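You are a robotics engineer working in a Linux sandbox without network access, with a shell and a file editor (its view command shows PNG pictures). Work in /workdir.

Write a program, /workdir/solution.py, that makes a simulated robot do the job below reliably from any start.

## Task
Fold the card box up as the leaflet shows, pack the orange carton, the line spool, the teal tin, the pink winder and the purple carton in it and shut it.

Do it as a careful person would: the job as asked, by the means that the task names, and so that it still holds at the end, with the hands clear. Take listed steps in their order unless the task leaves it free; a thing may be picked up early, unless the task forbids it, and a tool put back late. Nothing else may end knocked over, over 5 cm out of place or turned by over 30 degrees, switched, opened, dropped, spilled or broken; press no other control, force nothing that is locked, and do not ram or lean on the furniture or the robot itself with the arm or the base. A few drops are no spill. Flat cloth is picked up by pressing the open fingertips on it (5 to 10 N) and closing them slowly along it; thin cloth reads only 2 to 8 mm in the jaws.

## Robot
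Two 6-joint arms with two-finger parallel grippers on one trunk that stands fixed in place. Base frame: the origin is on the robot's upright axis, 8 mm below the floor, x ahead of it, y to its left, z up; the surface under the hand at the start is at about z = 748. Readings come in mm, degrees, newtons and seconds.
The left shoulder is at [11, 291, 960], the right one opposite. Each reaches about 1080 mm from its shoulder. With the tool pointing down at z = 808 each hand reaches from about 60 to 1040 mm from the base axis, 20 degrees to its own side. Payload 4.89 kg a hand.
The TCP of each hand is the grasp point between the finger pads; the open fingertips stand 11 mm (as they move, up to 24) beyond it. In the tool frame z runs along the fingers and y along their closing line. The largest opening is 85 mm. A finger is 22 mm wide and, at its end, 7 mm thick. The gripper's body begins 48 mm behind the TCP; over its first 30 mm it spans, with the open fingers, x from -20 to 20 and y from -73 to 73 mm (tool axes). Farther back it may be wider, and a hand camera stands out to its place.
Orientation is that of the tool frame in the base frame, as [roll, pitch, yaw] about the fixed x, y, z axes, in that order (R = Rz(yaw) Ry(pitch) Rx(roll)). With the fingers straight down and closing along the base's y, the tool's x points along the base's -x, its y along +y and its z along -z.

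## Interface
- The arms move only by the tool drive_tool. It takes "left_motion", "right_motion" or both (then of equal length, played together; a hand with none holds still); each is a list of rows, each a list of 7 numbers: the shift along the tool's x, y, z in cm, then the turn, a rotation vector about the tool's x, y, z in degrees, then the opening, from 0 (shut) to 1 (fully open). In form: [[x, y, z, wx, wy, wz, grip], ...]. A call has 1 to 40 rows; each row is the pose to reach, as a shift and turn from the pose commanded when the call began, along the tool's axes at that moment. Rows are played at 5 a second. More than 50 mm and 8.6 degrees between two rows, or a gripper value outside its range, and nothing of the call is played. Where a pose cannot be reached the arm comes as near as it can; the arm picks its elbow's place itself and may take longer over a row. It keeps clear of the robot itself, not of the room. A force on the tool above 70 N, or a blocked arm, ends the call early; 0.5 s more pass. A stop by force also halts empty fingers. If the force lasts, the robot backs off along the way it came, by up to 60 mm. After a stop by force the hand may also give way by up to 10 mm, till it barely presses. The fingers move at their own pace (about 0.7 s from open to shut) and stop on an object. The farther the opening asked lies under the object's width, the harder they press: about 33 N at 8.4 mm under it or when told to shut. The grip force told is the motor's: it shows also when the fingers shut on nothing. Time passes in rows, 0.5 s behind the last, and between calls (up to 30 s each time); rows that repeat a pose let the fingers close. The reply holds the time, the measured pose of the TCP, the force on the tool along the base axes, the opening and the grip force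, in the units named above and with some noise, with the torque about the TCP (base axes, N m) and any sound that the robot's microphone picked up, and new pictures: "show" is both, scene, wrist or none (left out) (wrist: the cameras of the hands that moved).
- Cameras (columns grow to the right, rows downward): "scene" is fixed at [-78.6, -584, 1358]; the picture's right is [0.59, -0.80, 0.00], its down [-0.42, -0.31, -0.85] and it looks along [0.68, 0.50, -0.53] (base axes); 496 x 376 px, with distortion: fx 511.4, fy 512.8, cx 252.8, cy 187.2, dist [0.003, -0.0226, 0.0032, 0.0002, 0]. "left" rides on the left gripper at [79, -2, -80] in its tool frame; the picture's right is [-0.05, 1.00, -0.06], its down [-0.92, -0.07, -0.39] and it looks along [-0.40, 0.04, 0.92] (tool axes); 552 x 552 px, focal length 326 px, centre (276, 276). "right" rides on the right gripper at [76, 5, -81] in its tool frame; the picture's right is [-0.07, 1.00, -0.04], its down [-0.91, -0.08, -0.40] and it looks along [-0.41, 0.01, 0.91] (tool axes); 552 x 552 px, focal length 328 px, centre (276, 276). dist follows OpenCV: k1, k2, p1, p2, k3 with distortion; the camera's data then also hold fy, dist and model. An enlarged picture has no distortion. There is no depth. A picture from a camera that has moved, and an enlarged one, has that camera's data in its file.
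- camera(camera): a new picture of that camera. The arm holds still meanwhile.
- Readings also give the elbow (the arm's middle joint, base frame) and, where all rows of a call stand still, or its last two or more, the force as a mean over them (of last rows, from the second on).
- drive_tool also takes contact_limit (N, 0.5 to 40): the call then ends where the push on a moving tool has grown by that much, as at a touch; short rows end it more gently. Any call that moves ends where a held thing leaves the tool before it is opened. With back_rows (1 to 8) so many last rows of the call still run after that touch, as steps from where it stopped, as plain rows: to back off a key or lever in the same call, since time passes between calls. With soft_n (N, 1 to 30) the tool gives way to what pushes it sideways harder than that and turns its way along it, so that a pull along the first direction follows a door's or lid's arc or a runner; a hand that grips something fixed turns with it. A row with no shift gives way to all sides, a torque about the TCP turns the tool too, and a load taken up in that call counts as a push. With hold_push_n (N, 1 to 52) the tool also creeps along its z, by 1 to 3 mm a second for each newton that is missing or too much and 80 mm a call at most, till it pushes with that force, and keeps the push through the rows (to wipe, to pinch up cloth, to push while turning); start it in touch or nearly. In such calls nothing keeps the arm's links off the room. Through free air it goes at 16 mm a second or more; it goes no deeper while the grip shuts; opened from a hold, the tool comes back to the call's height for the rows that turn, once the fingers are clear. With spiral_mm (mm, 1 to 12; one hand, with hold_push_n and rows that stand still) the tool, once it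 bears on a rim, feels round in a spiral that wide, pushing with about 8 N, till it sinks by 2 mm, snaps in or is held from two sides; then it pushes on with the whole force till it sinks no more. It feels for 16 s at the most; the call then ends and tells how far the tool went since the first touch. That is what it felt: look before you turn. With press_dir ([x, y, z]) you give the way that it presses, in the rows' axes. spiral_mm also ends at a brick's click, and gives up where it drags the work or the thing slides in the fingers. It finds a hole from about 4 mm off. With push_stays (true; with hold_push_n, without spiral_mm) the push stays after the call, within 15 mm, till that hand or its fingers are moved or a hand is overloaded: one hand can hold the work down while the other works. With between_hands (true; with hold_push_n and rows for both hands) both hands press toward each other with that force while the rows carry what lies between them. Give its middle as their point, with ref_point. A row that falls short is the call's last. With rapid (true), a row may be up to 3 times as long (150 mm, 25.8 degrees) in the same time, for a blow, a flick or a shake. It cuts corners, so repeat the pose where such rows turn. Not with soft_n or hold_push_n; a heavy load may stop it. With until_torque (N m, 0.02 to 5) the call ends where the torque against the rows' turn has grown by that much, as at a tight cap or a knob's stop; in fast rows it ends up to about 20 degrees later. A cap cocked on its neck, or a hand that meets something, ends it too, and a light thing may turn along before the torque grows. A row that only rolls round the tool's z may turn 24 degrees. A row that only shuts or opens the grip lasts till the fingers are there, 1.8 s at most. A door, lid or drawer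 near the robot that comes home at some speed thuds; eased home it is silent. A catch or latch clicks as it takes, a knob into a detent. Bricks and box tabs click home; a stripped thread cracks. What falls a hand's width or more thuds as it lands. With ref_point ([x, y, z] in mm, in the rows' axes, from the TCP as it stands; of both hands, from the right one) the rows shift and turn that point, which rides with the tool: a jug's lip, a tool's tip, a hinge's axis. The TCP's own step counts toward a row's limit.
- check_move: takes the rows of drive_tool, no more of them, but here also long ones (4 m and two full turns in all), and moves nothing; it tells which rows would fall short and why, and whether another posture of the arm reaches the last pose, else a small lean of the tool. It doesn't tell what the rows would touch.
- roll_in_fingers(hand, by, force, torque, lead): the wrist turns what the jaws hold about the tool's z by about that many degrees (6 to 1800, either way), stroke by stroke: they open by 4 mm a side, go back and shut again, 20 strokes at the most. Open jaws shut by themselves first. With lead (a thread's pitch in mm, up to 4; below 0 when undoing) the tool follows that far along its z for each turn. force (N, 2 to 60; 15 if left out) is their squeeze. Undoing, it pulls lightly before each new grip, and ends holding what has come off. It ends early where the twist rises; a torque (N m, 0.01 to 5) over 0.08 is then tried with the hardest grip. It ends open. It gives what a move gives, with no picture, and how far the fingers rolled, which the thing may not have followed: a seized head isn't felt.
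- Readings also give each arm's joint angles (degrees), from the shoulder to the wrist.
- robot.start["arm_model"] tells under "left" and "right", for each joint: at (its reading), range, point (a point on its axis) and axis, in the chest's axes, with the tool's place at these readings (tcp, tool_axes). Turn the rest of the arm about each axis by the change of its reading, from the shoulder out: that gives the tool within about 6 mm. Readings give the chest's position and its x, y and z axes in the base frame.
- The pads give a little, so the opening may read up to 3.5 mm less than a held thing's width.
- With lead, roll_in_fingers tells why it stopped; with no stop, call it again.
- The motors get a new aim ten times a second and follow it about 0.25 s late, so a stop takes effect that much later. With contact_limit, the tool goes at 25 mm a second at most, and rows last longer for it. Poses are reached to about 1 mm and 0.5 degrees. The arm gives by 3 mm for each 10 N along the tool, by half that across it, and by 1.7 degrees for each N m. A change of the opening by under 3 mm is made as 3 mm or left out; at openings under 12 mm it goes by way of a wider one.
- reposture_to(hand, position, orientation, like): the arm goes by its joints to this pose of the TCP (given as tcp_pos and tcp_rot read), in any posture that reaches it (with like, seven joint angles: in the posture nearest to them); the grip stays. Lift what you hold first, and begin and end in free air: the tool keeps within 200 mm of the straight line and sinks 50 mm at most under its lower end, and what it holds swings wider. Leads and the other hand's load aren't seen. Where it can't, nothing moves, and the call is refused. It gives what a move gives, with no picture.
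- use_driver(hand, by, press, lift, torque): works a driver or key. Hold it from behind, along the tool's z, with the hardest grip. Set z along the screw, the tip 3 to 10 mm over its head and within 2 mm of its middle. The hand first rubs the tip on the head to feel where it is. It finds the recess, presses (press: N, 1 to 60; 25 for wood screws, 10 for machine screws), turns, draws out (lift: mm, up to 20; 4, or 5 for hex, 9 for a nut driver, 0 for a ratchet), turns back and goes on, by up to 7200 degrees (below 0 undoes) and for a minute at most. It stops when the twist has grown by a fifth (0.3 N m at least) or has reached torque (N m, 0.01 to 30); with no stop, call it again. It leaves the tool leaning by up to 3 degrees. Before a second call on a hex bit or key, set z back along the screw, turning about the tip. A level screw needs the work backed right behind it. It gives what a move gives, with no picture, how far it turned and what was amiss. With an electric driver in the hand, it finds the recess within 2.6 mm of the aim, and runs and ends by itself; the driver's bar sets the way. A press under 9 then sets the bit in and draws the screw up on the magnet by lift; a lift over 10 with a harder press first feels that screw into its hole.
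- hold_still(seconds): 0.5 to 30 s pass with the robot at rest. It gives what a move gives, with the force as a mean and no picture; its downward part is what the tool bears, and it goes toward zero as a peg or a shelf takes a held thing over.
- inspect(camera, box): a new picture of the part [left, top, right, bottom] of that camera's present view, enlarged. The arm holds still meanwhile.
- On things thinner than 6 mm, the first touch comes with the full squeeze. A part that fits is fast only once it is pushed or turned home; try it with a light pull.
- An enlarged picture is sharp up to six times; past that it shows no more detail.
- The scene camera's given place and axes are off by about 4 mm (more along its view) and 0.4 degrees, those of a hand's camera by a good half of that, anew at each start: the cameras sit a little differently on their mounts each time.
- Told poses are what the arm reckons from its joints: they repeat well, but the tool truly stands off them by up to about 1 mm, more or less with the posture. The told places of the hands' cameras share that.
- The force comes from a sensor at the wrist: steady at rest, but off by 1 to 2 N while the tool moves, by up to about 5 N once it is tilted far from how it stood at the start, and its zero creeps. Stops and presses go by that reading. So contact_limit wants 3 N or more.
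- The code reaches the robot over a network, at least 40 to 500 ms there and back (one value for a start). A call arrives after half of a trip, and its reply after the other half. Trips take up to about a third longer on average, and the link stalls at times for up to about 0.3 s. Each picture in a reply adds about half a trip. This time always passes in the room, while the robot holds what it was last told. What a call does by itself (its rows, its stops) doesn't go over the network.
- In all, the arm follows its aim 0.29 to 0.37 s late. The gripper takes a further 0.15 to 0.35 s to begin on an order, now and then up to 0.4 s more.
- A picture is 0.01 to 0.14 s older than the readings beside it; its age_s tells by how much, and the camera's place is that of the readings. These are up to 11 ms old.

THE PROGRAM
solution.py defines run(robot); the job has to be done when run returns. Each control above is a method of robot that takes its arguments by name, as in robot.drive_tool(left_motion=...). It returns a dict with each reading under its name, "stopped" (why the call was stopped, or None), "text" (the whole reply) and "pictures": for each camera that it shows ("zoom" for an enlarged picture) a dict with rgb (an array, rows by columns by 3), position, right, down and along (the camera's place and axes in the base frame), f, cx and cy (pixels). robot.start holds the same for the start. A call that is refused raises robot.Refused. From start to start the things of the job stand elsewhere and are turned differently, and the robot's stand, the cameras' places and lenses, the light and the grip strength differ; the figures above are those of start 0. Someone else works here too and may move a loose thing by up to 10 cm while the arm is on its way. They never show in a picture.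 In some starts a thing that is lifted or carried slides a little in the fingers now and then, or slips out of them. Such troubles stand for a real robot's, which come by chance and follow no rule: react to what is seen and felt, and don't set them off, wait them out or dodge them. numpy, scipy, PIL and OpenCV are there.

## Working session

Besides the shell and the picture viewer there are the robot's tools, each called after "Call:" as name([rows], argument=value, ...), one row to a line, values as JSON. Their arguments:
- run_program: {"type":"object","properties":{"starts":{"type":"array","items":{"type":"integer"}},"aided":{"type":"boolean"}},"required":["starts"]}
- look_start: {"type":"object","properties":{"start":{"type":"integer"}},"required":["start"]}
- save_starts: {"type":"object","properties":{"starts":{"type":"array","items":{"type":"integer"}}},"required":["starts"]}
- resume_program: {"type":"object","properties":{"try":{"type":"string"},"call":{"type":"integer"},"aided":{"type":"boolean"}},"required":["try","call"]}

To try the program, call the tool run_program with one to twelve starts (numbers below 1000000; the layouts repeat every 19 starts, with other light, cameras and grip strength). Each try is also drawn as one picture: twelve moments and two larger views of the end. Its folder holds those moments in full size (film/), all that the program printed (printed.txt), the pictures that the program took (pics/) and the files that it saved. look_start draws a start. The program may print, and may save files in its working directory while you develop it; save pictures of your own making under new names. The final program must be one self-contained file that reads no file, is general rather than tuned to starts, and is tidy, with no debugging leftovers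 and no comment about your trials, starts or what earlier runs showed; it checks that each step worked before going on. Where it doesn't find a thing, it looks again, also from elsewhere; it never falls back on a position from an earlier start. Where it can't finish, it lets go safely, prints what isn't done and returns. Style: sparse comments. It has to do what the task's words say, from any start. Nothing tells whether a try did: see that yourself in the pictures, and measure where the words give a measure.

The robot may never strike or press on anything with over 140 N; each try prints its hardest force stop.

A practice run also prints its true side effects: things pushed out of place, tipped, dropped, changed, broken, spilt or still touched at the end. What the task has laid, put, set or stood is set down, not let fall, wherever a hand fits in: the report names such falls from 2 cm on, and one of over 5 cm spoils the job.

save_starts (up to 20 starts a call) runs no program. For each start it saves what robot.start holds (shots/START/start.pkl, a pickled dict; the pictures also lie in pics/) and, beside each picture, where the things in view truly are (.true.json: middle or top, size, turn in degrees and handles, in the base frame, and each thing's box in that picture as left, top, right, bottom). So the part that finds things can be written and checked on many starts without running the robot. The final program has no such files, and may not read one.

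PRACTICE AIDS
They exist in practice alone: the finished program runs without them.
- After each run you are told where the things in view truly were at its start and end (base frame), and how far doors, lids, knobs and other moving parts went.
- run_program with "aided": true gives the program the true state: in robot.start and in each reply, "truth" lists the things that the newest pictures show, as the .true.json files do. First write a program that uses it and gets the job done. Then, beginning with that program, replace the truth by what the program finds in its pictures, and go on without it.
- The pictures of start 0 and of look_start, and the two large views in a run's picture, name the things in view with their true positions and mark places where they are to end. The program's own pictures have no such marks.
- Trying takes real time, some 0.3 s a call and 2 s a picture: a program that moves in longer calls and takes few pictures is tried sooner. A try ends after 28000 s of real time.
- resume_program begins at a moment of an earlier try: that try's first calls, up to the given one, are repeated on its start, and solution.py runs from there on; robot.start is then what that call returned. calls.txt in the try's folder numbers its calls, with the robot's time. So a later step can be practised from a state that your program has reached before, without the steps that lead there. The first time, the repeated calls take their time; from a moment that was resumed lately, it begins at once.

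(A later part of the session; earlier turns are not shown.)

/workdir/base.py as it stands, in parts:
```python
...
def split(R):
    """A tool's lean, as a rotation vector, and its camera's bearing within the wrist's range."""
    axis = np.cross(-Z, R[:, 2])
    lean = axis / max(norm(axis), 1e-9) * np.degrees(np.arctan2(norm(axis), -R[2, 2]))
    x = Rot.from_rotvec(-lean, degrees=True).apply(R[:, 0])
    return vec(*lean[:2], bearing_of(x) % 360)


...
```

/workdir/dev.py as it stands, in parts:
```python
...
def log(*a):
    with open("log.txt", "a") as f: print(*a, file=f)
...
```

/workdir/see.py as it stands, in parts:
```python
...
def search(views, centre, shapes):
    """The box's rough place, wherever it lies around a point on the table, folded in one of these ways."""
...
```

Call:
run_program(starts=[1901,1902,1905,1907], aided=true)

```text
start 1901: the program ran to its end; ended at 983 s after 362 calls; force stops 0; side effects: none; picture: runs/057_start1901/film.png
truly, at the start (base frame, mm): card box middle [563.0, -187.0, 741.0], turned 33.0 degrees; orange carton middle [700.0, -18.0, 750.0], turned -94.0 degrees; card box inside top [562.0, -185.0, 743.0], turned 33.0 degrees; line spool middle [608.0, -395.0, 749.0], turned 8.0 degrees; teal tin middle [408.0, -288.0, 751.0], turned 144.0 degrees; pink winder middle [470.0, -460.0, 750.0], turned -171.0 degrees; purple carton middle [590.0, 71.0, 750.0], turned 111.0 degrees; card box right lid wing middle [563.0, -3.0, 741.0], turned to 0.0 degrees (shut 90.0, open 0.0); card box left front ear middle [514.0, -314.0, 741.0], turned to 0.0 degrees (shut 90.0, open 0.0); card box right back ear middle [613.0, -61.0, 741.0], turned to 0.0 degrees (shut 90.0, open 0.0); card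 box lid middle [480.0, -60.0, 741.0], turned to -0.0 degrees (shut 90.0, open 0.0); card box lid flap middle [442.0, -3.0, 741.0], turned to 0.0 degrees (shut 90.0, open 0.0); card box back wall middle [520.0, -121.0, 741.0], turned to -0.0 degrees (shut 90.0, open 0.0); card box left side middle [471.0, -248.0, 741.0], turned to 0.0 degrees (shut 90.0, open 0.0); card box right side middle [656.0, -126.0, 741.0], turned to 0.0 degrees (shut 90.0, open 0.0); card box inner wall middle [630.0, -289.0, 741.0], turned to 0.0 degrees (shut 90.0, open 0.0)
truly, at the end (base frame, mm): card box middle [575.0, -312.0, 741.0], turned -10.0 degrees; card box wall top middle [564.0, -367.0, 780.0], turned to 90.0 degrees (shut 90.0, open 0.0); card box front wall middle [564.0, -370.0, 761.0], turned to 89.2 degrees (shut 90.0, open 0.0); card box inner wall middle [565.0, -363.0, 761.0], turned to 88.9 degrees (shut 90.0, open 0.0); card box lid flap middle [566.0, -359.0, 764.0], turned to 85.4 degrees (shut 90.0, open 0.0); card box lid middle [576.0, -305.0, 779.0], turned to 93.8 degrees (shut 90.0, open 0.0); card box right lid wing middle [660.0, -322.0, 765.0], turned to 93.8 degrees (shut 90.0, open 0.0); card box right side middle [664.0, -328.0, 761.0], turned to 91.9 degrees (shut 90.0, open 0.0); card box left lid wing middle [491.0, -291.0, 765.0], turned to 93.6 degrees (shut 90.0, open 0.0); card box left side middle [485.0, -295.0, 761.0], turned to 90.3 degrees (shut 90.0, open 0.0); card box back wall middle [585.0, -252.0, 761.0], turned to 86.7 degrees (shut 90.0, open 0.0); primer tin middle [877.0, -557.0, 765.0], turned -28.0 degrees; card box leaflet middle [916.0, -268.0, 873.0], turned -106.0 degrees
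truly, parts that move: card box right lid wing turns from 90 (shut) to 0 (open) degrees: 0 at the start, 0 to 164.6 on the way, 93.8 at the end; card box left front ear turns from 90 (shut) to 0 (open) degrees: 0 at the start, -69.6 to 168.9 on the way, 89.5 at the end; card box right back ear turns from 90 (shut) to 0 (open) degrees: 0 at the start, -69.2 to 170 on the way, 89.4 at the end; card box lid turns from 90 (shut) to 0 (open) degrees: -0 at the start, -0 to 93.8 on the way, 93.8 at the end; card box lid flap turns from 90 (shut) to 0 (open) degrees: 0 at the start, 0 to 126.9 on the way, 85.4 at the end; card box back wall turns from 90 (shut) to 0 (open) degrees: -0 at the start, -0.2 to 91.3 on the way, 86.7 at the end; card box left side turns from 90 (shut) to 0 (open) degrees: 0 at the start, 0 to 157.6 on the way, 90.3 at the end; card box right side turns from 90 (shut) to 0 (open) degrees: 0 at the start, 0 to 157.5 on the way, 91.9 at the end
finished
t=983 BW=86 FW=89 IW=88 LBE=89 LFE=89 LLW=93 LS=90 LID=93 LF=85 RBE=89 RFE=89 RLW=93 RS=91 WT=90

start 1902: the program ran to its end; ended at 925 s after 308 calls; force stops 0; side effects: none; picture: runs/057_start1902/film.png
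truly, at the start (base frame, mm): card box middle [559.0, 77.0, 745.0], turned -70.0 degrees; orange carton middle [646.0, 365.0, 754.0], turned -136.0 degrees; card box inside top [560.0, 77.0, 747.0], turned -70.0 degrees; line spool middle [520.0, 253.0, 753.0], turned -148.0 degrees; teal tin middle [509.0, -148.0, 755.0], turned -113.0 degrees; purple carton middle [622.0, -258.0, 754.0], turned 36.0 degrees; card box left back ear middle [594.0, 207.0, 745.0], turned to 0.0 degrees (shut 90.0, open 0.0); card box left side middle [521.0, 181.0, 745.0], turned to 0.0 degrees (shut 90.0, open 0.0); card box left lid wing middle [669.0, 223.0, 745.0], turned to 0.0 degrees (shut 90.0, open 0.0); card box left front ear middle [447.0, 154.0, 745.0], turned to 0.0 degrees (shut 90.0, open 0.0); card box back wall middle [632.0, 103.0, 745.0], turned to -0.0 degrees (shut 90.0, open 0.0); card box lid middle [701.0, 128.0, 745.0], turned to -0.0 degrees (shut 90.0, open 0.0); card box front wall middle [485.0, 50.0, 745.0], turned to -0.0 degrees (shut 90.0, open 0.0); card box lid flap middle [765.0, 151.0, 745.0], turned to 0.0 degrees (shut 90.0, open 0.0); card box wall top middle [464.0, 42.0, 745.0], turned to -0.0 degrees (shut 90.0, open 0.0); card box inner wall middle [443.0, 35.0, 745.0], turned to 0.0 degrees (shut 90.0, open 0.0)
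truly, at the end (base frame, mm): card box middle [604.0, 14.0, 745.0], turned -10.0 degrees; card box wall top middle [595.0, -41.0, 783.0], turned to 87.6 degrees (shut 90.0, open 0.0); card box front wall middle [594.0, -44.0, 764.0], turned to 89.2 degrees (shut 90.0, open 0.0); card box inner wall middle [595.0, -37.0, 765.0], turned to 91.3 degrees (shut 90.0, open 0.0); card box lid flap middle [596.0, -33.0, 767.0], turned to 85.1 degrees (shut 90.0, open 0.0); card box lid middle [606.0, 21.0, 782.0], turned to 94.2 degrees (shut 90.0, open 0.0); card box right side middle [694.0, -2.0, 764.0], turned to 92.0 degrees (shut 90.0, open 0.0); card box left side middle [514.0, 31.0, 764.0], turned to 89.5 degrees (shut 90.0, open 0.0); card box back wall middle [615.0, 74.0, 764.0], turned to 86.8 degrees (shut 90.0, open 0.0)
truly, parts that move: card box left back ear turns from 90 (shut) to 0 (open) degrees: 0 at the start, -71 to 170.2 on the way, 89.2 at the end; card box left side turns from 90 (shut) to 0 (open) degrees: 0 at the start, 0 to 158.1 on the way, 89.5 at the end; card box left lid wing turns from 90 (shut) to 0 (open) degrees: 0 at the start, 0 to 163.2 on the way, 92.7 at the end; card box left front ear turns from 90 (shut) to 0 (open) degrees: 0 at the start, -71.1 to 169.1 on the way, 89.5 at the end; card box back wall turns from 90 (shut) to 0 (open) degrees: -0 at the start, -0.3 to 91.6 on the way, 86.8 at the end; card box lid turns from 90 (shut) to 0 (open) degrees: -0 at the start, -0 to 94.2 on the way, 94.2 at the end; card box front wall turns from 90 (shut) to 0 (open) degrees: -0 at the start, -0.1 to 91.8 on the way, 89.2 at the end; card box lid flap turns from 90 (shut) to 0 (open) degrees: 0 at the start, 0 to 127.2 on the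 way, 85.1 at the end
finished
t=925 BW=86 FW=89 IW=91 LBE=89 LFE=89 LLW=92 LS=89 LID=94 LF=85 RBE=89 RFE=89 RLW=93 RS=92 WT=87

start 1905: the program ran to its end; ended at 990 s after 346 calls; force stops 0; side effects: none; picture: runs/057_start1905/film.png
truly, at the start (base frame, mm): card box middle [687.0, -49.0, 732.0], turned -75.0 degrees; orange carton middle [507.0, -216.0, 741.0], turned -52.0 degrees; card box inside top [689.0, -49.0, 733.0], turned -75.0 degrees; line spool middle [610.0, -377.0, 740.0], turned 57.0 degrees; teal tin middle [593.0, -284.0, 740.0], turned 132.0 degrees; pink winder middle [693.0, 177.0, 739.0], turned -156.0 degrees; purple carton middle [900.0, 110.0, 740.0], turned -117.0 degrees; card box left front ear middle [582.0, 37.0, 732.0], turned to 0.0 degrees (shut 90.0, open 0.0); card box left side middle [658.0, 58.0, 732.0], turned to 0.0 degrees (shut 90.0, open 0.0); card box left back ear middle [733.0, 78.0, 732.0], turned to 0.0 degrees (shut 90.0, open 0.0); card box wall top middle [590.0, -75.0, 732.0], turned to -0.0 degrees (shut 90.0, open 0.0); card box front wall middle [612.0, -70.0, 732.0], turned to -0.0 degrees (shut 90.0, open 0.0); card box inner wall middle [569.0, -81.0, 732.0], turned to 0.0 degrees (shut 90.0, open 0.0); card box right front ear middle [640.0, -176.0, 732.0], turned to 0.0 degrees (shut 90.0, open 0.0); card box right side middle [717.0, -156.0, 732.0], turned to 0.0 degrees (shut 90.0, open 0.0); card box left lid wing middle [809.0, 89.0, 732.0], turned to 0.0 degrees (shut 90.0, open 0.0)
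truly, at the end (base frame, mm): card box middle [699.0, -115.0, 732.0], turned -10.0 degrees; card box wall top middle [690.0, -170.0, 770.0], turned to 88.7 degrees (shut 90.0, open 0.0); card box front wall middle [689.0, -173.0, 751.0], turned to 89.2 degrees (shut 90.0, open 0.0); card box inner wall middle [690.0, -166.0, 751.0], turned to 90.2 degrees (shut 90.0, open 0.0); card box lid flap middle [691.0, -162.0, 755.0], turned to 85.7 degrees (shut 90.0, open 0.0); card box lid middle [701.0, -108.0, 769.0], turned to 93.4 degrees (shut 90.0, open 0.0); card box right side middle [789.0, -131.0, 751.0], turned to 92.0 degrees (shut 90.0, open 0.0); card box left side middle [609.0, -99.0, 751.0], turned to 89.6 degrees (shut 90.0, open 0.0); card box back wall middle [710.0, -56.0, 751.0], turned to 86.7 degrees (shut 90.0, open 0.0); primer tin middle [1021.0, -465.0, 758.0], turned -73.0 degrees; card box leaflet middle [1063.0, -155.0, 863.0], turned -114.0 degrees
truly, parts that move: card box left front ear turns from 90 (shut) to 0 (open) degrees: 0 at the start, -69.2 to 169.6 on the way, 89.5 at the end; card box left side turns from 90 (shut) to 0 (open) degrees: 0 at the start, 0 to 157.5 on the way, 89.6 at the end; card box left back ear turns from 90 (shut) to 0 (open) degrees: 0 at the start, -69.2 to 170 on the way, 89.2 at the end; card box wall top turns from 90 (shut) to 0 (open) degrees: -0 at the start, -0 to 96.5 on the way, 88.7 at the end; card box front wall turns from 90 (shut) to 0 (open) degrees: -0 at the start, -0 to 91.8 on the way, 89.2 at the end; card box inner wall turns from 90 (shut) to 0 (open) degrees: 0 at the start, 0 to 105.5 on the way, 90.2 at the end; card box right front ear turns from 90 (shut) to 0 (open) degrees: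 0 at the start, -71.6 to 166.3 on the way, 89.5 at the end; card box right side turns from 90 (shut) to 0 (open) degrees: 0 at the start, 0 to 158.2 on the way, 92 at the end
Setback: the lid's flap does not stay in.
Setback: the wall is not in the fingers.
Setback: the wall is not in the fingers.
finished
t=990 BW=86 FW=89 IW=90 LBE=89 LFE=89 LLW=92 LS=89 LID=93 LF=85 RBE=89 RFE=89 RLW=92 RS=92 WT=88

start 1907: the program ran to its end; ended at 1089 s after 379 calls; force stops 0; side effects: none; picture: runs/057_start1907/film.png
truly, at the start (base frame, mm): card box middle [790.0, 29.0, 738.0], turned -63.0 degrees; orange carton middle [685.0, -253.0, 746.0], turned -99.0 degrees; card box inside top [792.0, 29.0, 739.0], turned -63.0 degrees; line spool middle [748.0, -161.0, 745.0], turned -39.0 degrees; teal tin middle [717.0, 291.0, 746.0], turned -31.0 degrees; pink winder middle [854.0, 272.0, 746.0], turned -115.0 degrees; purple carton middle [850.0, -132.0, 747.0], turned 174.0 degrees; card box left side middle [740.0, 127.0, 738.0], turned to 0.0 degrees (shut 90.0, open 0.0); card box left front ear middle [670.0, 91.0, 738.0], turned to 0.0 degrees (shut 90.0, open 0.0); card box left back ear middle [810.0, 162.0, 738.0], turned to 0.0 degrees (shut 90.0, open 0.0); card box inner wall middle [681.0, -27.0, 738.0], turned to 0.0 degrees (shut 90.0, open 0.0); card box wall top middle [701.0, -17.0, 738.0], turned to -0.0 degrees (shut 90.0, open 0.0); card box right front ear middle [769.0, -106.0, 738.0], turned to 0.0 degrees (shut 90.0, open 0.0); card box front wall middle [720.0, -7.0, 738.0], turned to -0.0 degrees (shut 90.0, open 0.0); card box left lid wing middle [882.0, 188.0, 738.0], turned to 0.0 degrees (shut 90.0, open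 0.0); card box right side middle [840.0, -70.0, 738.0], turned to 0.0 degrees (shut 90.0, open 0.0)
truly, at the end (base frame, mm): card box middle [715.0, -75.0, 738.0], turned -11.0 degrees; card box wall top middle [705.0, -130.0, 776.0], turned to 87.5 degrees (shut 90.0, open 0.0); card box front wall middle [704.0, -133.0, 757.0], turned to 89.2 degrees (shut 90.0, open 0.0); card box inner wall middle [706.0, -126.0, 758.0], turned to 91.4 degrees (shut 90.0, open 0.0); card box lid flap middle [706.0, -122.0, 760.0], turned to 85.4 degrees (shut 90.0, open 0.0); card box lid middle [717.0, -68.0, 775.0], turned to 93.8 degrees (shut 90.0, open 0.0); card box right lid wing middle [801.0, -86.0, 762.0], turned to 92.5 degrees (shut 90.0, open 0.0); card box right side middle [805.0, -92.0, 757.0], turned to 91.9 degrees (shut 90.0, open 0.0); card box left lid wing middle [631.0, -54.0, 762.0], turned to 91.5 degrees (shut 90.0, open 0.0); card box left side middle [625.0, -58.0, 757.0], turned to 89.5 degrees (shut 90.0, open 0.0); card box back wall middle [726.0, -16.0, 757.0], turned to 86.7 degrees (shut 90.0, open 0.0)
truly, parts that move: card box left side turns from 90 (shut) to 0 (open) degrees: 0 at the start, 0 to 155.5 on the way, 89.5 at the end; card box left front ear turns from 90 (shut) to 0 (open) degrees: 0 at the start, -62.7 to 166.7 on the way, 89.5 at the end; card box left back ear turns from 90 (shut) to 0 (open) degrees: 0 at the start, -62.7 to 166.7 on the way, 89.2 at the end; card box inner wall turns from 90 (shut) to 0 (open) degrees: 0 at the start, 0 to 104.1 on the way, 91.4 at the end; card box wall top turns from 90 (shut) to 0 (open) degrees: -0 at the start, -0 to 97.4 on the way, 87.5 at the end; card box right front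 ear turns from 90 (shut) to 0 (open) degrees: 0 at the start, -70.5 to 169 on the way, 89.5 at the end; card box front wall turns from 90 (shut) to 0 (open) degrees: -0 at the start, -0 to 91.6 on the way, 89.2 at the end; card box left lid wing turns from 90 (shut) to 0 (open) degrees: 0 at the start, 0 to 161.1 on the way, 91.5 at the end
Setback: the lid's flap does not stay in.
Setback: the wall is not in the fingers.
Setback: the wall is not in the fingers.
Setback: the lid's flap does not stay in.
finished
t=1089 BW=86 FW=89 IW=91 LBE=89 LFE=89 LLW=91 LS=89 LID=93 LF=85 RBE=89 RFE=89 RLW=92 RS=91 WT=87
```

```bash
cd /workdir; for s in 1905 1907; do sed -n '/== step 10/,/== step 11/p' runs/057_start$s/log.txt | grep -v "things\|travel<rest\|retreat\|let_go" | sed 's/LBE.*RS=9. WT=..//; s/IW=..//' | cut -c1-130; done
```

```text
== step 10 fold the lid's flap in call 210
   angle flap 0
212 t634 travel<pinch<fold_flap R[0.9,219.0,125.0] F[2,1,2] w29.6/0
213 t636 lower<pinch<fold_flap R[0.0,187.1,94.0] F[2,2,2] w29.6/0
214 t638 pinch<fold_flap R[-0.2,187.3,94.0] F[2,2,2] w2.8/19
215 t643 fold_flap R[-0.4,197.0,14.6] F[-2,-0,-2] w3.2/18
216 t646 fold_flap R[-0.1,177.1,97.4] F[-1,0,-0] w2.8/18
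220 t655 travel<look<look_down R[13.9,24.6,203.2] F[-1,0,-1] w85.2/0 | BW=35  LLW=92 LF=63 RBE=92 RLW=93 RS=92 WT=88 box[-1,0,2] 0
   fit True like 0.91/0.84 at 771,-95,730 405 back 34 err -0.3,0.1,0.3
   angle flap 0
   MISSED 220 fold_flap () the lid's flap does not stay in
221 t657 travel<look<look_down R[13.8,25.3,202.2] F[-1,0,-1] w85.2/0 | BW=35  LLW=92 LF=63 RBE=92 RLW=93 RS=92 WT=88 box[-0,0,2] 0
   fit True like 0.91/0.86 at 771,-95,730 405 back 34 err -0.5,-0.1,0.2
   angle flap 0
223 t664 travel<pinch<fold_flap R[0.7,220.9,122.4] F[2,2,2] w30.4/0
224 t667 lower<pinch<fold_flap R[0.5,188.4,91.9] F[2,2,1] w30.4/0
225 t669 pinch<fold_flap R[0.5,187.8,91.4] F[2,2,1] w0.0/17
   MISSED 225 fold_flap () the wall is not in the fingers
229 t679 travel<look<look_down R[13.5,25.1,202.1] F[-0,0,-1] w85.2/0 | BW=35  LLW=92 LF=63 RBE=92 RLW=93 RS=92 WT=88 box[-1,-2,2] 
   fit True like 0.92/0.87 at 773,-97,730 405 back 34 err -0.8,0.7,0.4
   angle flap 0
231 t687 travel<pinch<fold_flap R[-0.5,220.7,123.1] F[2,1,2] w29.6/0
232 t689 lower<pinch<fold_flap R[0.3,188.3,92.3] F[2,2,2] w29.6/0
233 t691 pinch<fold_flap R[0.9,188.9,92.8] F[2,1,1] w0.0/19
   MISSED 233 fold_flap () the wall is not in the fingers
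237 t702 travel<look<look_down R[-21.6,28.2,203.2] F[-1,0,-1] w85.2/0 | BW=35  LBE=94 LLW=92 LS=89 LF=63 RLW=93 WT=88 box[-1,-2,2]
   fit True like 0.76/0.80 at 775,-99,730 405 back 34 err -0.4,0.3,0.5
   angle flap 66
239 t710 travel<pinch<fold_flap R[-0.3,169.9,139.6] F[-0,-0,0] w30.4/0
240 t712 lower<pinch<fold_flap R[-0.1,177.9,95.8] F[-0,-0,-0] w30.4/0
241 t715 pinch<fold_flap R[-0.1,178.0,95.2] F[-0,-0,0] w2.8/18
242 t719 fold_flap R[0.1,197.2,14.7] F[-2,-1,-2] w2.8/18
243 t722 fold_flap R[0.0,178.4,95.2] F[0,-0,-1] w2.8/18
247 t732 travel<look<look_down R[-22.6,28.4,203.2] F[-1,-0,-1] w85.2/0 | BW=35  LBE=94 LLW=92 LS=89 LF=62 RLW=93 WT=88 box[-2,2,2]
   fit True like 0.90/0.87 at 773,-100,730 404 back 34 err -0.1,0.9,-0.2
   angle flap 66
== step 11 turn the box for packing call 247
== step 10 fold the lid's flap in call 231
   angle flap 0
233 t694 travel<pinch<fold_flap R[0.0,217.0,127.9] F[0,-1,1] w30.5/0
234 t696 lower<pinch<fold_flap R[0.1,186.1,95.2] F[-1,-1,0] w30.5/0
235 t698 pinch<fold_flap R[0.1,185.4,95.8] F[-0,-1,1] w2.8/28
236 t703 fold_flap R[0.4,197.5,14.4] F[1,0,-1] w2.8/26
237 t706 fold_flap R[0.2,175.2,99.0] F[1,1,-0] w2.8/28
241 t715 travel<look<look_down R[13.3,24.6,201.9] F[0,0,-1] w84.8/0 | BW=35  LLW=92 LF=64 RBE=93 RLW=93 RS=92 WT=87 box[-0,-0,2] -
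   fit True like 0.88/0.84 at 789,-54,736 405 back 35 err 0.3,0.7,0.0
   angle flap 0
   MISSED 241 fold_flap () the lid's flap does not stay in
242 t718 travel<look<look_down R[14.3,24.7,202.8] F[1,0,-1] w84.8/0 | BW=35  LLW=92 LF=64 RBE=93 RLW=93 RS=92 WT=87 box[0,1,2] 0.0
   fit True like 0.86/0.84 at 789,-54,736 405 back 35 err 0.4,1.0,0.0
   angle flap 0
244 t725 travel<pinch<fold_flap R[-0.2,218.9,123.6] F[-0,-1,-0] w29.7/0
245 t727 lower<pinch<fold_flap R[-0.5,187.7,94.1] F[-1,-1,0] w29.7/0
246 t730 pinch<fold_flap R[-0.6,187.3,93.7] F[-1,-1,0] w0.0/27
   MISSED 246 fold_flap () the wall is not in the fingers
250 t740 travel<look<look_down R[13.7,26.1,203.5] F[1,1,-1] w85.1/0 | BW=35  LLW=92 LF=64 RBE=93 RLW=93 RS=92 WT=87 box[0,-2,2] 0.
   fit True like 0.87/0.81 at 791,-56,736 405 back 35 err 0.6,0.4,0.2
   angle flap 0
252 t747 travel<pinch<fold_flap R[-0.6,219.1,125.7] F[-0,-1,-0] w30.0/0
253 t749 lower<pinch<fold_flap R[0.1,187.5,93.8] F[0,-2,-0] w30.0/0
254 t752 pinch<fold_flap R[0.1,187.1,93.4] F[0,-2,0] w0.0/25
   MISSED 254 fold_flap () the wall is not in the fingers
258 t763 travel<look<look_down R[-21.1,28.5,202.9] F[1,1,-1] w84.8/0 | BW=35  LBE=92 LLW=92 LS=90 LF=64 RLW=93 WT=87 box[1,-2,2] 0
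   fit True like 0.76/0.80 at 792,-58,736 405 back 35 err 0.8,0.0,0.2
   angle flap 65
260 t770 travel<pinch<fold_flap R[0.0,170.2,141.2] F[0,0,0] w30.5/0
261 t773 lower<pinch<fold_flap R[0.6,176.2,96.9] F[0,0,-0] w30.5/0
262 t775 pinch<fold_flap R[0.6,176.3,96.1] F[0,0,-0] w2.8/29
263 t780 fold_flap R[0.3,196.2,13.9] F[2,1,-0] w3.1/28
264 t782 fold_flap R[-0.1,176.3,97.3] F[1,1,-1] w2.8/28
268 t792 travel<look<look_down R[-20.9,27.7,203.0] F[0,1,-0] w85.1/0 | BW=35  LBE=92 LLW=92 LS=90 LF=62 RLW=93 WT=87 box[-1,0,2] 0
   fit True like 0.88/0.83 at 792,-58,736 405 back 35 err 0.4,0.0,0.2
   angle flap 0
   MISSED 268 fold_flap () the lid's flap does not stay in
269 t799 travel<look<look_down R[36.0,111.5,203.8] F[-0,0,-1] w85.1/0 | BW=35  box[0,0,2] 0.2 tilt0
   fit True like 0.62/0.69 at 792,-58,736 405 back 35 err 0.0,-0.1,0.3
   angle flap 65
271 t805 travel<pinch<fold_flap R[0.2,170.1,140.7] F[1,1,-0] w29.7/0
272 t807 lower<pinch<fold_flap R[-0.3,177.0,96.5] F[1,1,-0] w29.7/0
273 t810 pinch<fold_flap R[-0.1,177.0,96.7] F[2,0,-0] w2.8/28
274 t814 fold_flap R[-0.2,196.8,14.5] F[1,0,-1] w2.8/28
275 t817 fold_flap R[-0.5,176.8,96.7] F[1,1,-0] w2.8/28
279 t825 travel<look<look_down R[36.3,112.0,202.7] F[-0,1,-1] w85.1/0 | BW=35  box[-1,1,2] 0.3 tilt0
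   fit True like 0.82/0.80 at 791,-59,736 405 back 34 err 0.5,0.5,0.3
   angle flap 65
== step 11 turn the box for packing call 279
```

```bash
cd /workdir && python3 - <<'E'
import glob,re,collections
out=collections.defaultdict(list)
for f in sorted(glob.glob('runs/046_*/log.txt')+glob.glob('runs/057_*/log.txt')):
    step=None; seq=None
    for l in open(f):
        if l.startswith('== step'): step=l.split()[5:7] if 'pack the' in l else None
        if not step: continue
        m=re.search(r' [LR]\[.*?\] F\[.*?\] w([\d.]+)/(\d+)',l)
        if ' lower<grasp' in l: seq=[]
        elif seq is not None and ' grasp<' in l: seq.append(m.group(2))
        elif seq is not None and 'carry<grasp' in l: out[' '.join(step)].append('>'.join(seq)+('' if m.group(2)==seq[-1] else '(%s)'%m.group(2))); seq=None
for k,v in out.items(): print(k,' '.join(v))
E
```

```text
orange carton 12>30 10>17(16) 11>29(28) 14>22 7>20 0>0>0>0 8>23(24) 7>18 11>30 4>18 6>19 9>22 9>22 6>17 8>29
line spool 18 18 18 16(17) 18(19) 17 18 19(18) 18 18 19 17 17 17(18)
teal tin 18 17(18) 18 17 17 19(18) 18(19) 18 19 18 18(19) 22(21) 18 18
pink winder 18 18(17) 17 17(16) 18 18(17) 18 19 19 18 18 17 18 19
purple carton 11>29 8>17(18) 10>28 9>24 6>21(22) 10>34 7>20(19) 6>30(29) 5>16(17) 7>19 9>22 7>26(25) 6>18 16
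```

```bash
cd /workdir && ls && wc -l base.py see.py things.py job.py dev.py && cat mk && cat base.py
```

```text
__pycache__
avg.npy
base.py
cal.pkl
cl
data.py
dev.py
ed.py
ev.py
ev2.py
fa.py
job.py
last2.py
lg
mk
mont.py
ms.py
old
ov.py
pics
pt.py
runs
see.py
sh.py
sheet.py
shots
so.py
solution.py
sp.py
sr.py
sr2.py
start0
t.py
things.py
tl.py
tm.py
tt.py
v
vw.py
zm
  207 base.py
  223 see.py
  233 things.py
  823 job.py
  119 dev.py
 1605 total
#!/usr/bin/env python3
"""mk [final] [RUN:STEP] [python statements...]"""
import sys,os,pickle,base64,zlib,py_compile
os.chdir('/workdir')
src="".join(open(f).read() for f in ('base.py','see.py','things.py','job.py'))
if sys.argv[1:]!=['final']:
    src+=open('dev.py').read()
    for a in sys.argv[1:]:
        if a[0].isdigit():
            r,k=a.split(':'); raw=open(f'runs/{r}/state{k}.pkl','rb').read()
            src+="STATE.append(%r)\n"%base64.b64encode(zlib.compress(raw)); print('resume',r,'call',pickle.loads(raw)[1])
        else: src+=a+"\n"
open('solution.py','w').write(src); py_compile.compile('solution.py',doraise=True)
"""Folds the card box, packs five things in it and shuts it. Lengths are in mm, angles in degrees."""
from collections import namedtuple
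from itertools import product

import cv2
import numpy as np
from scipy.optimize import least_squares
from scipy.spatial.transform import Rotation as Rot

LEFT, RIGHT = HANDS = ("left", "right")
SIGN = {LEFT: 1, RIGHT: -1}
OTHER = {LEFT: RIGHT, RIGHT: LEFT}
BASES = {h: np.array([60.0, 420 * s, 960]) for h, s in SIGN.items()}
DOWN = np.diag([-1.0, 1.0, -1.0])
X, Y, Z = np.eye(3)
norm = np.linalg.norm


class Missed(Exception):
    """A step did not come out as meant."""


def expect(condition, complaint):
    if not condition:
        raise Missed(complaint)


def vec(*a):
    return np.array(a, float)


def rot(axis, deg):
    return Rot.from_rotvec(vec(*axis) * deg, degrees=True).as_matrix()


def rz(deg):
    return rot(Z, deg)


def sin(deg):
    return np.sin(np.radians(deg))


def cos(deg):
    return np.cos(np.radians(deg))


def wrap(deg, period=360):
    return (deg + period / 2) % period - period / 2


def bearing_of(v):
    return np.degrees(np.arctan2(v[1], v[0]))


def reach(width):
    """How far the fingertips stand beyond the TCP at this opening."""
    return np.sqrt(57.2 ** 2 - (max(width, 0.0) / 2 - 5.2) ** 2) - 33.0


def tip(p, R, width=0.0):
    """The pose that puts the point between the fingertips at p."""
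    return vec(*p) - R[:, 2] * reach(width), R, width


def tool(camera, lean=0.0):
    """Fingers down with the camera at a bearing, the wrist then leant toward the camera's side."""
    return rot([-sin(camera), cos(camera), 0], lean) @ rz(camera - 180) @ DOWN


def split(R):
    """A tool's lean, as a rotation vector, and its camera's bearing within the wrist's range."""
    axis = np.cross(-Z, R[:, 2])
    lean = axis / max(norm(axis), 1e-9) * np.degrees(np.arctan2(norm(axis), -R[2, 2]))
    x = Rot.from_rotvec(-lean, degrees=True).apply(R[:, 0])
    return vec(*lean[:2], bearing_of(x) % 360)


def blend(a, b, t):
    u, v, bearing = split(a[1]) * (1 - t) + split(b[1]) * t
    return a[0] + (b[0] - a[0]) * t, rot([u, v, 0], 1) @ tool(bearing), b[2]


def stretch(hand, pose):
    """The span that the upper arm and the forearm have to bridge."""
    p, R, _ = pose
    s = SIGN[hand]
    wrist = p - 242 * R[:, 2] - BASES[hand]
    heading = bearing_of(wrist) + s * np.degrees(np.arcsin(min(1, 134 / norm(wrist[:2]))))
    across = vec(-sin(heading), cos(heading), 0)
    link = np.cross(R[:, 2], across)
    return norm(wrist + s * 134 * across - 100 * link / norm(link))


def reaches(hand, pose):
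    return stretch(hand, pose) < 790 and abs(split(pose[1])[2] - 180 + 18 * SIGN[hand]) <= 128


def drawn_in(hand, pose):
    """The pose, brought as much nearer to the arm's base as it takes to reach it."""
    p, R, width = pose
    inward = (BASES[hand] - p) * (1, 1, 0)
    return next((p + t * inward, R, width) for t in np.arange(0, 0.7, 0.005)
                if stretch(hand, (p + t * inward, R, width)) < 790 or t > 0.6)


class Frame:
    def __init__(self, origin, yaw):
        self.o, self.yaw, self.R = vec(*origin), yaw, rz(yaw)

    def point(self, p):
        return self.o + np.asarray(p, float) @ self.R.T

    def local(self, p):
        return (np.asarray(p, float) - self.o) @ self.R

    def tip(self, p, R, width=0.0):
        return tip(self.point(p), self.R @ R, width)


class Arms:
    """Drives the hands through poses: TCP, tool axes and opening."""

    def __init__(self, robot):
        self.robot, self.last = robot, robot.start
        self.table, self.headroom, self.clicked = 742.0, 170, False
        self.offset = {h: np.zeros(3) for h in HANDS}
        self.mount = {h: np.zeros(6) for h in HANDS}
        self.cmd = {h: (*self.pose(h), self.width(h)) for h in HANDS}

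    def pose(self, h):
        R = Rot.from_euler("xyz", self.last[h + "_tcp_rot"], degrees=True).as_matrix()
        return vec(*self.last[h + "_tcp_pos"]) - self.offset[h], R

    def width(self, h):
        return self.last[h + "_gripper_width"]

    def force(self, h):
        return vec(*self.last[h + "_contact_force"])

    def fingertip(self, h):
        p, R = self.pose(h)
        return p + R[:, 2] * reach(self.width(h))

    def sync(self, hands):
        for h in hands:
            self.cmd[h] = (*self.pose(h), self.cmd[h][2])

    def drive(self, paths, step=45.0, wait=0, exact=True, **options):
        """Play the hands' paths together; tell whether a touch that was asked for ended them."""
        paths = {h: [self.cmd[h], *path, *path[-1:] * wait] for h, path in paths.items()}
        marks = list(zip(*paths.values()))
        rows = []
        for before, after in zip(marks, marks[1:]):
            legs = list(zip(before, after))
            count = int(max(max(norm(b[0] - a[0]) / step, norm(split(b[1]) - split(a[1])) / 8) for a, b in legs)) + 1
            rows += [[blend(a, b, (k + 1) / count) for a, b in legs] for k in range(count)]
        for first in range(0, len(rows), 40):
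            poses = dict(zip(paths, zip(*rows[first:first + 40])))
            motions = {h + "_motion": [self.row(h, *pose) for pose in poses[h]] for h in paths}
            self.last = self.robot.drive_tool(**motions, **options)
            self.cmd.update({h: poses[h][-1] for h in paths})
            self.clicked |= "click" in self.last["text"]
            if self.last["stopped"]:
                self.sync(HANDS)
                expect("as was asked" in self.last["stopped"], self.last["stopped"])
                return True
            if "out of reach" in self.last["text"]:
                self.sync(paths)
                expect(not exact, "a pose is out of reach")
                break
        return False

    def row(self, h, p, R, width):
        p0, R0, _ = self.cmd[h]
        turn = Rot.from_matrix(R0.T @ R).as_rotvec(degrees=True)
        return np.r_[(p - p0) @ R0 / 10, turn, np.clip(width / 85, 0, 1)].tolist()

    def move(self, h, *poses, **options):
        return self.drive({h: poses}, **options)

    def lower(self, h, pose):
        """Go where nothing should be in the way."""
        expect(not self.move(h, pose, step=5, contact_limit=9), "the fingers met something")

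    def travel(self, goals, **options):
        """Bring empty hands to poses in free air, passing over the box."""
        def high(h, p, R, width):
            return drawn_in(h, (vec(*p[:2], max(p[2], self.table + self.headroom)), R, width))

        self.drive({h: [high(h, *self.cmd[h]), high(h, *goal), goal] for h, goal in goals.items()}, wait=1, **options)
        self.sync(goals)

    def look(self, goals):
        """Views from these poses, or from as near them as the arms reach."""
        self.travel({h: drawn_in(h, goal) for h, goal in goals.items()}, exact=False, show="wrist")
        return [self.view(h) for h in goals]

    def view(self, h):
        return View(self.last["pictures"][h], self.pose(h), self.mount[h], self.offset[h])

    def release(self, h, by=60):
        p, R, width = self.cmd[h]
        self.move(h, (p + by * Z, R, width + 25), step=8)

    def pause(self, seconds):
        self.last = self.robot.hold_still(seconds=seconds)
```

```bash
cd /workdir && cat see.py
```

```text
class View:
    """A hand camera's picture. The mount is a small shift and turn of the camera in its own axes."""

    def __init__(self, picture, pose, mount=np.zeros(6), offset=np.zeros(3)):
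        self.rgb, self.pose = picture["rgb"], pose
        self.grey = self.rgb.min(2).astype(np.float32)
        self.offset = offset
        self.told = vec(*picture["position"]), np.array([picture[k] for k in ("right", "down", "along")])
        self.f, self.c = picture["f"], vec(picture["cx"], picture["cy"]) - 0.5
        self.seat(mount)

    def seat(self, mount):
        eye, axes = self.told
        self.mount = mount
        self.eye = eye - self.offset + mount[:3] @ axes
        self.axes = Rot.from_rotvec(mount[3:], degrees=True).as_matrix() @ axes

    def project(self, points):
        q = (points - self.eye) @ self.axes.T
        return self.c + self.f * q[..., :2] / np.maximum(q[..., 2:], 1.0)

    def ground(self, pixels, z):
        q = (np.asarray(pixels, float) - self.c) / self.f
        ray = np.concatenate([q, np.ones_like(q[..., :1])], -1) @ self.axes
        return self.eye + ray * (z - self.eye[2]) / np.minimum(ray[..., 2:], -0.05)

    def sees(self, points):
        """Which points are in the picture and not behind the open fingers."""
        p, R = self.pose
        eye, ray = (self.eye - p) @ R, (points - self.eye) @ R
        cross = eye + ray * (13 - eye[0]) / np.minimum(ray[..., :1], -1e-3)
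        across, along = abs(cross[..., 1]), cross[..., 2]
        hidden = (along < 17) & ((across > 27) | (along < -35)) & (across < 66 - along / 2)
        uv = self.project(points)
        return ~hidden & (uv > 4).all(-1) & (uv < vec(*self.grey.shape[::-1]) - 5).all(-1)

    def sample(self, image, points):
        return pick(image, self.project(points))


def pick(image, uv):
    uv = uv.astype(np.float32)
    return cv2.remap(image, uv[..., 0], uv[..., 1], cv2.INTER_LINEAR, borderMode=cv2.BORDER_REPLICATE)


def grid(centre, half_x, half_y, cell):
    gx, gy = np.mgrid[-half_x:half_x + 1:cell, -half_y:half_y + 1:cell]
    return centre + np.dstack([gx, gy, 0 * gx])


def blank_panels():
    """Each panel of the flat blank: parent, a point on its crease, the bearing away from that, outline.

    The origin is on the table under the floor's middle, with y toward the lid.
    """
    def both(*half):
        return list(half) + [(-x, y) for x, y in reversed(half)]

    panels = {
        "floor": ("table", (0, 59), -90, both((91.5, -59), (91.5, 59))),
        "front": ("floor", (0, -59), -90, both((93, -97.2), (93, -59))),
        "top": ("front", (0, -97.2), -90, both((89, -103.7), (89, -97.2))),
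        "inner": ("top", (0, -103.7), -90, both((86, -140.5), (88.5, -103.7))),
        "back": ("table", (0, 59), 90, both((91, 59), (91, 97))),
        "lid": ("back", (0, 97), 90, both((87, 97), (87, 205.3))),
        "flap": ("lid", (0, 205.3), 90, both((82, 205.3), (70, 234))),
    }
    for s in (1, -1):
        for name, parent, point, bearing, shape in (
                ("side", "floor", (91.5, 0), 0, [(91.5, -55.5), (129.5, -55.5), (129.5, 55.9), (91.5, 55.9)]),
                ("back ear", ("side", s), (0, 55.9), 90,
                 [(94.5, 55.9), (127.5, 55.9), (127.5, 80.5), (117.5, 100.5), (94.5, 100.5)]),
                ("front ear", ("side", s), (0, -55.5), -90,
                 [(94.5, -55.5), (127.5, -55.5), (127.5, -84.5), (117.5, -105), (94.5, -105)]),
                ("tab", "inner", (0, -140.5), -90, [(32, -140.5), (35, -143.5), (65.5, -143.5), (68.5, -140.5)]),
                ("wing", "lid", (87, 0), 0,
                 [(87, 102.3), (96, 105.3), (104, 113.2), (111, 123.5), (117, 135), (117, 186), (87, 198)])):
            panels[name, s] = (parent, (s * point[0], point[1]), 90 + s * (bearing - 90),
                               [(s * x, y) for x, y in shape])
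    return panels


PANELS = blank_panels()
LID = ("back", "lid", "flap", ("wing", 1), ("wing", -1))
CUT_EDGES = {"side": ((129.5, -50), (129.5, 50)), "wing": ((117, 135), (117, 186)), "flap": ((-66, 234), (66, 234)),
             "back ear": ((127.5, 64), (125.5, 90)), "front ear": ((127.5, -64), (125.5, -94))}
CARD = 3.0
BLANK_MIDDLE = vec(0, 46, 0)
HINGE = vec(0, 59, CARD / 2)


def placements(frame, folds):
    """For each panel, the turn and shift that take the flat blank's points to the room."""
    placed = {"table": (frame.R, frame.o)}
    for name, (parent, point, bearing, _) in PANELS.items():
        R, o = placed[parent]
        if folds.get(name):
            Q, hinge = rot([sin(bearing), -cos(bearing), 0], folds[name]), vec(*point, CARD / 2)
            R, o = R @ Q, o + R @ (hinge - Q @ hinge)
        placed[name] = R, o
    return placed


def faces(view, frame, folds):
    """The corners of the face that each panel shows, on the blank and in the picture."""
    placed = placements(frame, folds)
    for name, (_, _, _, shape) in PANELS.items():
        R, o = placed[name]
        corners = np.c_[shape, np.full(len(shape), CARD * ((view.eye - o) @ R[:, 2] > CARD / 2))]
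        yield name, corners, view.project(corners @ R.T + o)


def silhouette(view, frame, folds):
    mask = np.zeros(view.grey.shape, np.uint8)
    for _, _, uv in faces(view, frame, folds):
        cv2.fillPoly(mask, [np.int32(np.round(uv * 16))], 1, shift=4)
    return cv2.morphologyEx(mask, cv2.MORPH_CLOSE, np.ones((7, 7), np.uint8))


def trace(view, frame, folds, span, only=PANELS):
    """Follow the box's expected outline: per panel its points, their normals and the edges seen near them."""
    mask, placed = silhouette(view, frame, folds), placements(frame, folds)
    steps = np.arange(-span - 2, span + 2.1, 0.25)
    found = {}
    for name, corners, uv in faces(view, frame, folds):
        if name not in only:
            continue
        points, normals = [], []
        for a, b, u, v in zip(corners, np.roll(corners, -1, 0), uv, np.roll(uv, -1, 0)):
            length = norm(b - a)
            n = vec(v[1] - u[1], u[0] - v[0]) / max(norm(v - u), 1e-6)
            for t in np.arange(3, length - 2, 3.0):
                points.append(a + (b - a) * t / length)
                normals.append(n * np.sign(n @ (u - uv.mean(0))))
        points, normals = np.array(points), np.array(normals)
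        world = points @ placed[name][0].T + placed[name][1]
        at = view.project(world)
        beyond = pick(mask, at[:, None] + normals[:, None] * vec(2.5, 5)[:, None])
        use = view.sees(world) & ~beyond.any(1)
        if use.any():
            points, normals, at = points[use], normals[use], at[use]
            level = pick(view.grey, at[:, None] + normals[:, None] * steps[:, None])
            drop = cv2.blur(level[:, :-8] - level[:, 8:], (5, 1))
            best, rows = drop.argmax(1), np.arange(len(at))
            clear = (drop[rows, best] > 0.16 * level[rows, best] + 4) & (abs(steps[best + 4]) <= span)
            found[name] = points, normals, at + normals * steps[best + 4, None], clear
    return found


def misfit(view, frame, folds, traced):
    placed = placements(frame, folds)
    return {name: np.where(clear, ((view.project(points @ placed[name][0].T + placed[name][1]) - edges)
                                   * normals).sum(1), 9.0)
            for name, (points, normals, edges, clear) in traced.items()}


def refine(views, frame, folds, only=PANELS, free=(), calibrate=False):
    """Fit the box's place and its free folds to its edges; with calibrate, also the mount of the camera."""
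    def model(x):
        for view in views if calibrate else ():
            view.seat(x[-6:])
        bent = {name: folds[name] + change for name, change in zip(free, x[3:])}
        return Frame(frame.o + vec(x[0], x[1], 0), frame.yaw + x[2]), {**folds, **bent}

    def residuals(x):
        moved = model(x)
        off = np.concatenate([[]] + [r for v, t in zip(views, traced) for r in misfit(v, *moved, t).values()])
        return np.r_[off / np.sqrt(1 + (off * 3 / span) ** 2), x / leeway]

    leeway = np.r_[[30] * (3 + len(free)), [1, 1, 1, 0.1, 0.1, 0.1] * calibrate]
    x = 0.0 * leeway
    for span in (12, 6, 3):
        traced = [trace(view, *model(x), span, only) for view in views]
        x = least_squares(residuals, x, max_nfev=12).x
    return model(x)


def likeness(views, frame, folds, only=PANELS):
    """The share of the expected outline that lies on edges in the pictures."""
    off = np.concatenate([[]] + [r for view in views
                                 for r in misfit(view, frame, folds, trace(view, frame, folds, 3, only)).values()])
    return np.exp(-(off / 1.8) ** 4).sum() / max(len(off), 15)


def fold_angle(view, frame, folds, name):
    """A raised panel's angle, told by its brown cut edge; 0 where none shows."""
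    kind, s = name if isinstance(name, tuple) else (name, 1)
    parent, point, bearing, _ = PANELS[name]
    R, o = placements(frame, folds)[parent]
    edge = np.c_[np.linspace(*CUT_EDGES[kind], 40) * (s, 1) - point, np.zeros(40)]
    angles = np.arange(-70 if "ear" in kind else 25, 140)
    lines = np.array([edge @ rot([sin(bearing), -cos(bearing), 0], -a) + vec(*point, CARD / 2) for a in angles])
    brown = np.float32(np.log(cv2.GaussianBlur(np.float32(view.rgb), (0, 0), 1) + 10) @ [1, 0, -1])
    merit = np.median(view.sample(brown - cv2.GaussianBlur(brown, (0, 0), 4), lines @ R.T + o), axis=1)
    return angles[merit.argmax()] if merit.max() > 0.055 else 0


def search(views, centre, shapes):
    """The box's rough place, wherever it lies around a point on the table, folded in one of these ways."""
    cell, half = 5, 240
    points = grid(centre, 300 + half, 300 + half, cell)
    window = grid(centre, half, half, cell)
    maps = []
    for view in views:
        level, seen = np.log(view.sample(view.grey, points) + 8), view.sees(points)
        maps.append(np.float32(seen * np.clip((level - np.median(level[seen]) - 0.4) * 5, -1, 1)))
    best = -np.inf, None
    for folds, yaw in product(shapes, range(0, 360, 6)):
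        frame = Frame(centre - rz(yaw) @ BLANK_MIDDLE, yaw)
        score = 0
        for view, bright in zip(views, maps):
            shape = np.zeros(window.shape[:2], np.uint8)
            for _, _, uv in faces(view, frame, folds):
                corners = (view.ground(uv, centre[2]) - window[0, 0])[:, 1::-1] / cell
                cv2.fillPoly(shape, [np.int32(np.round(corners))], 1)
            ring = cv2.dilate(shape, np.ones((7, 7), np.uint8)) - shape
            score = score + cv2.matchTemplate(bright, np.float32(shape / shape.sum() - ring / ring.sum()), cv2.TM_CCORR)
        i, j = np.unravel_index(score.argmax(), score.shape)
        if score[i, j] > best[0]:
            best = score[i, j], Frame(frame.o + points[i, j] - window[0, 0], yaw)
    return best[1]
```

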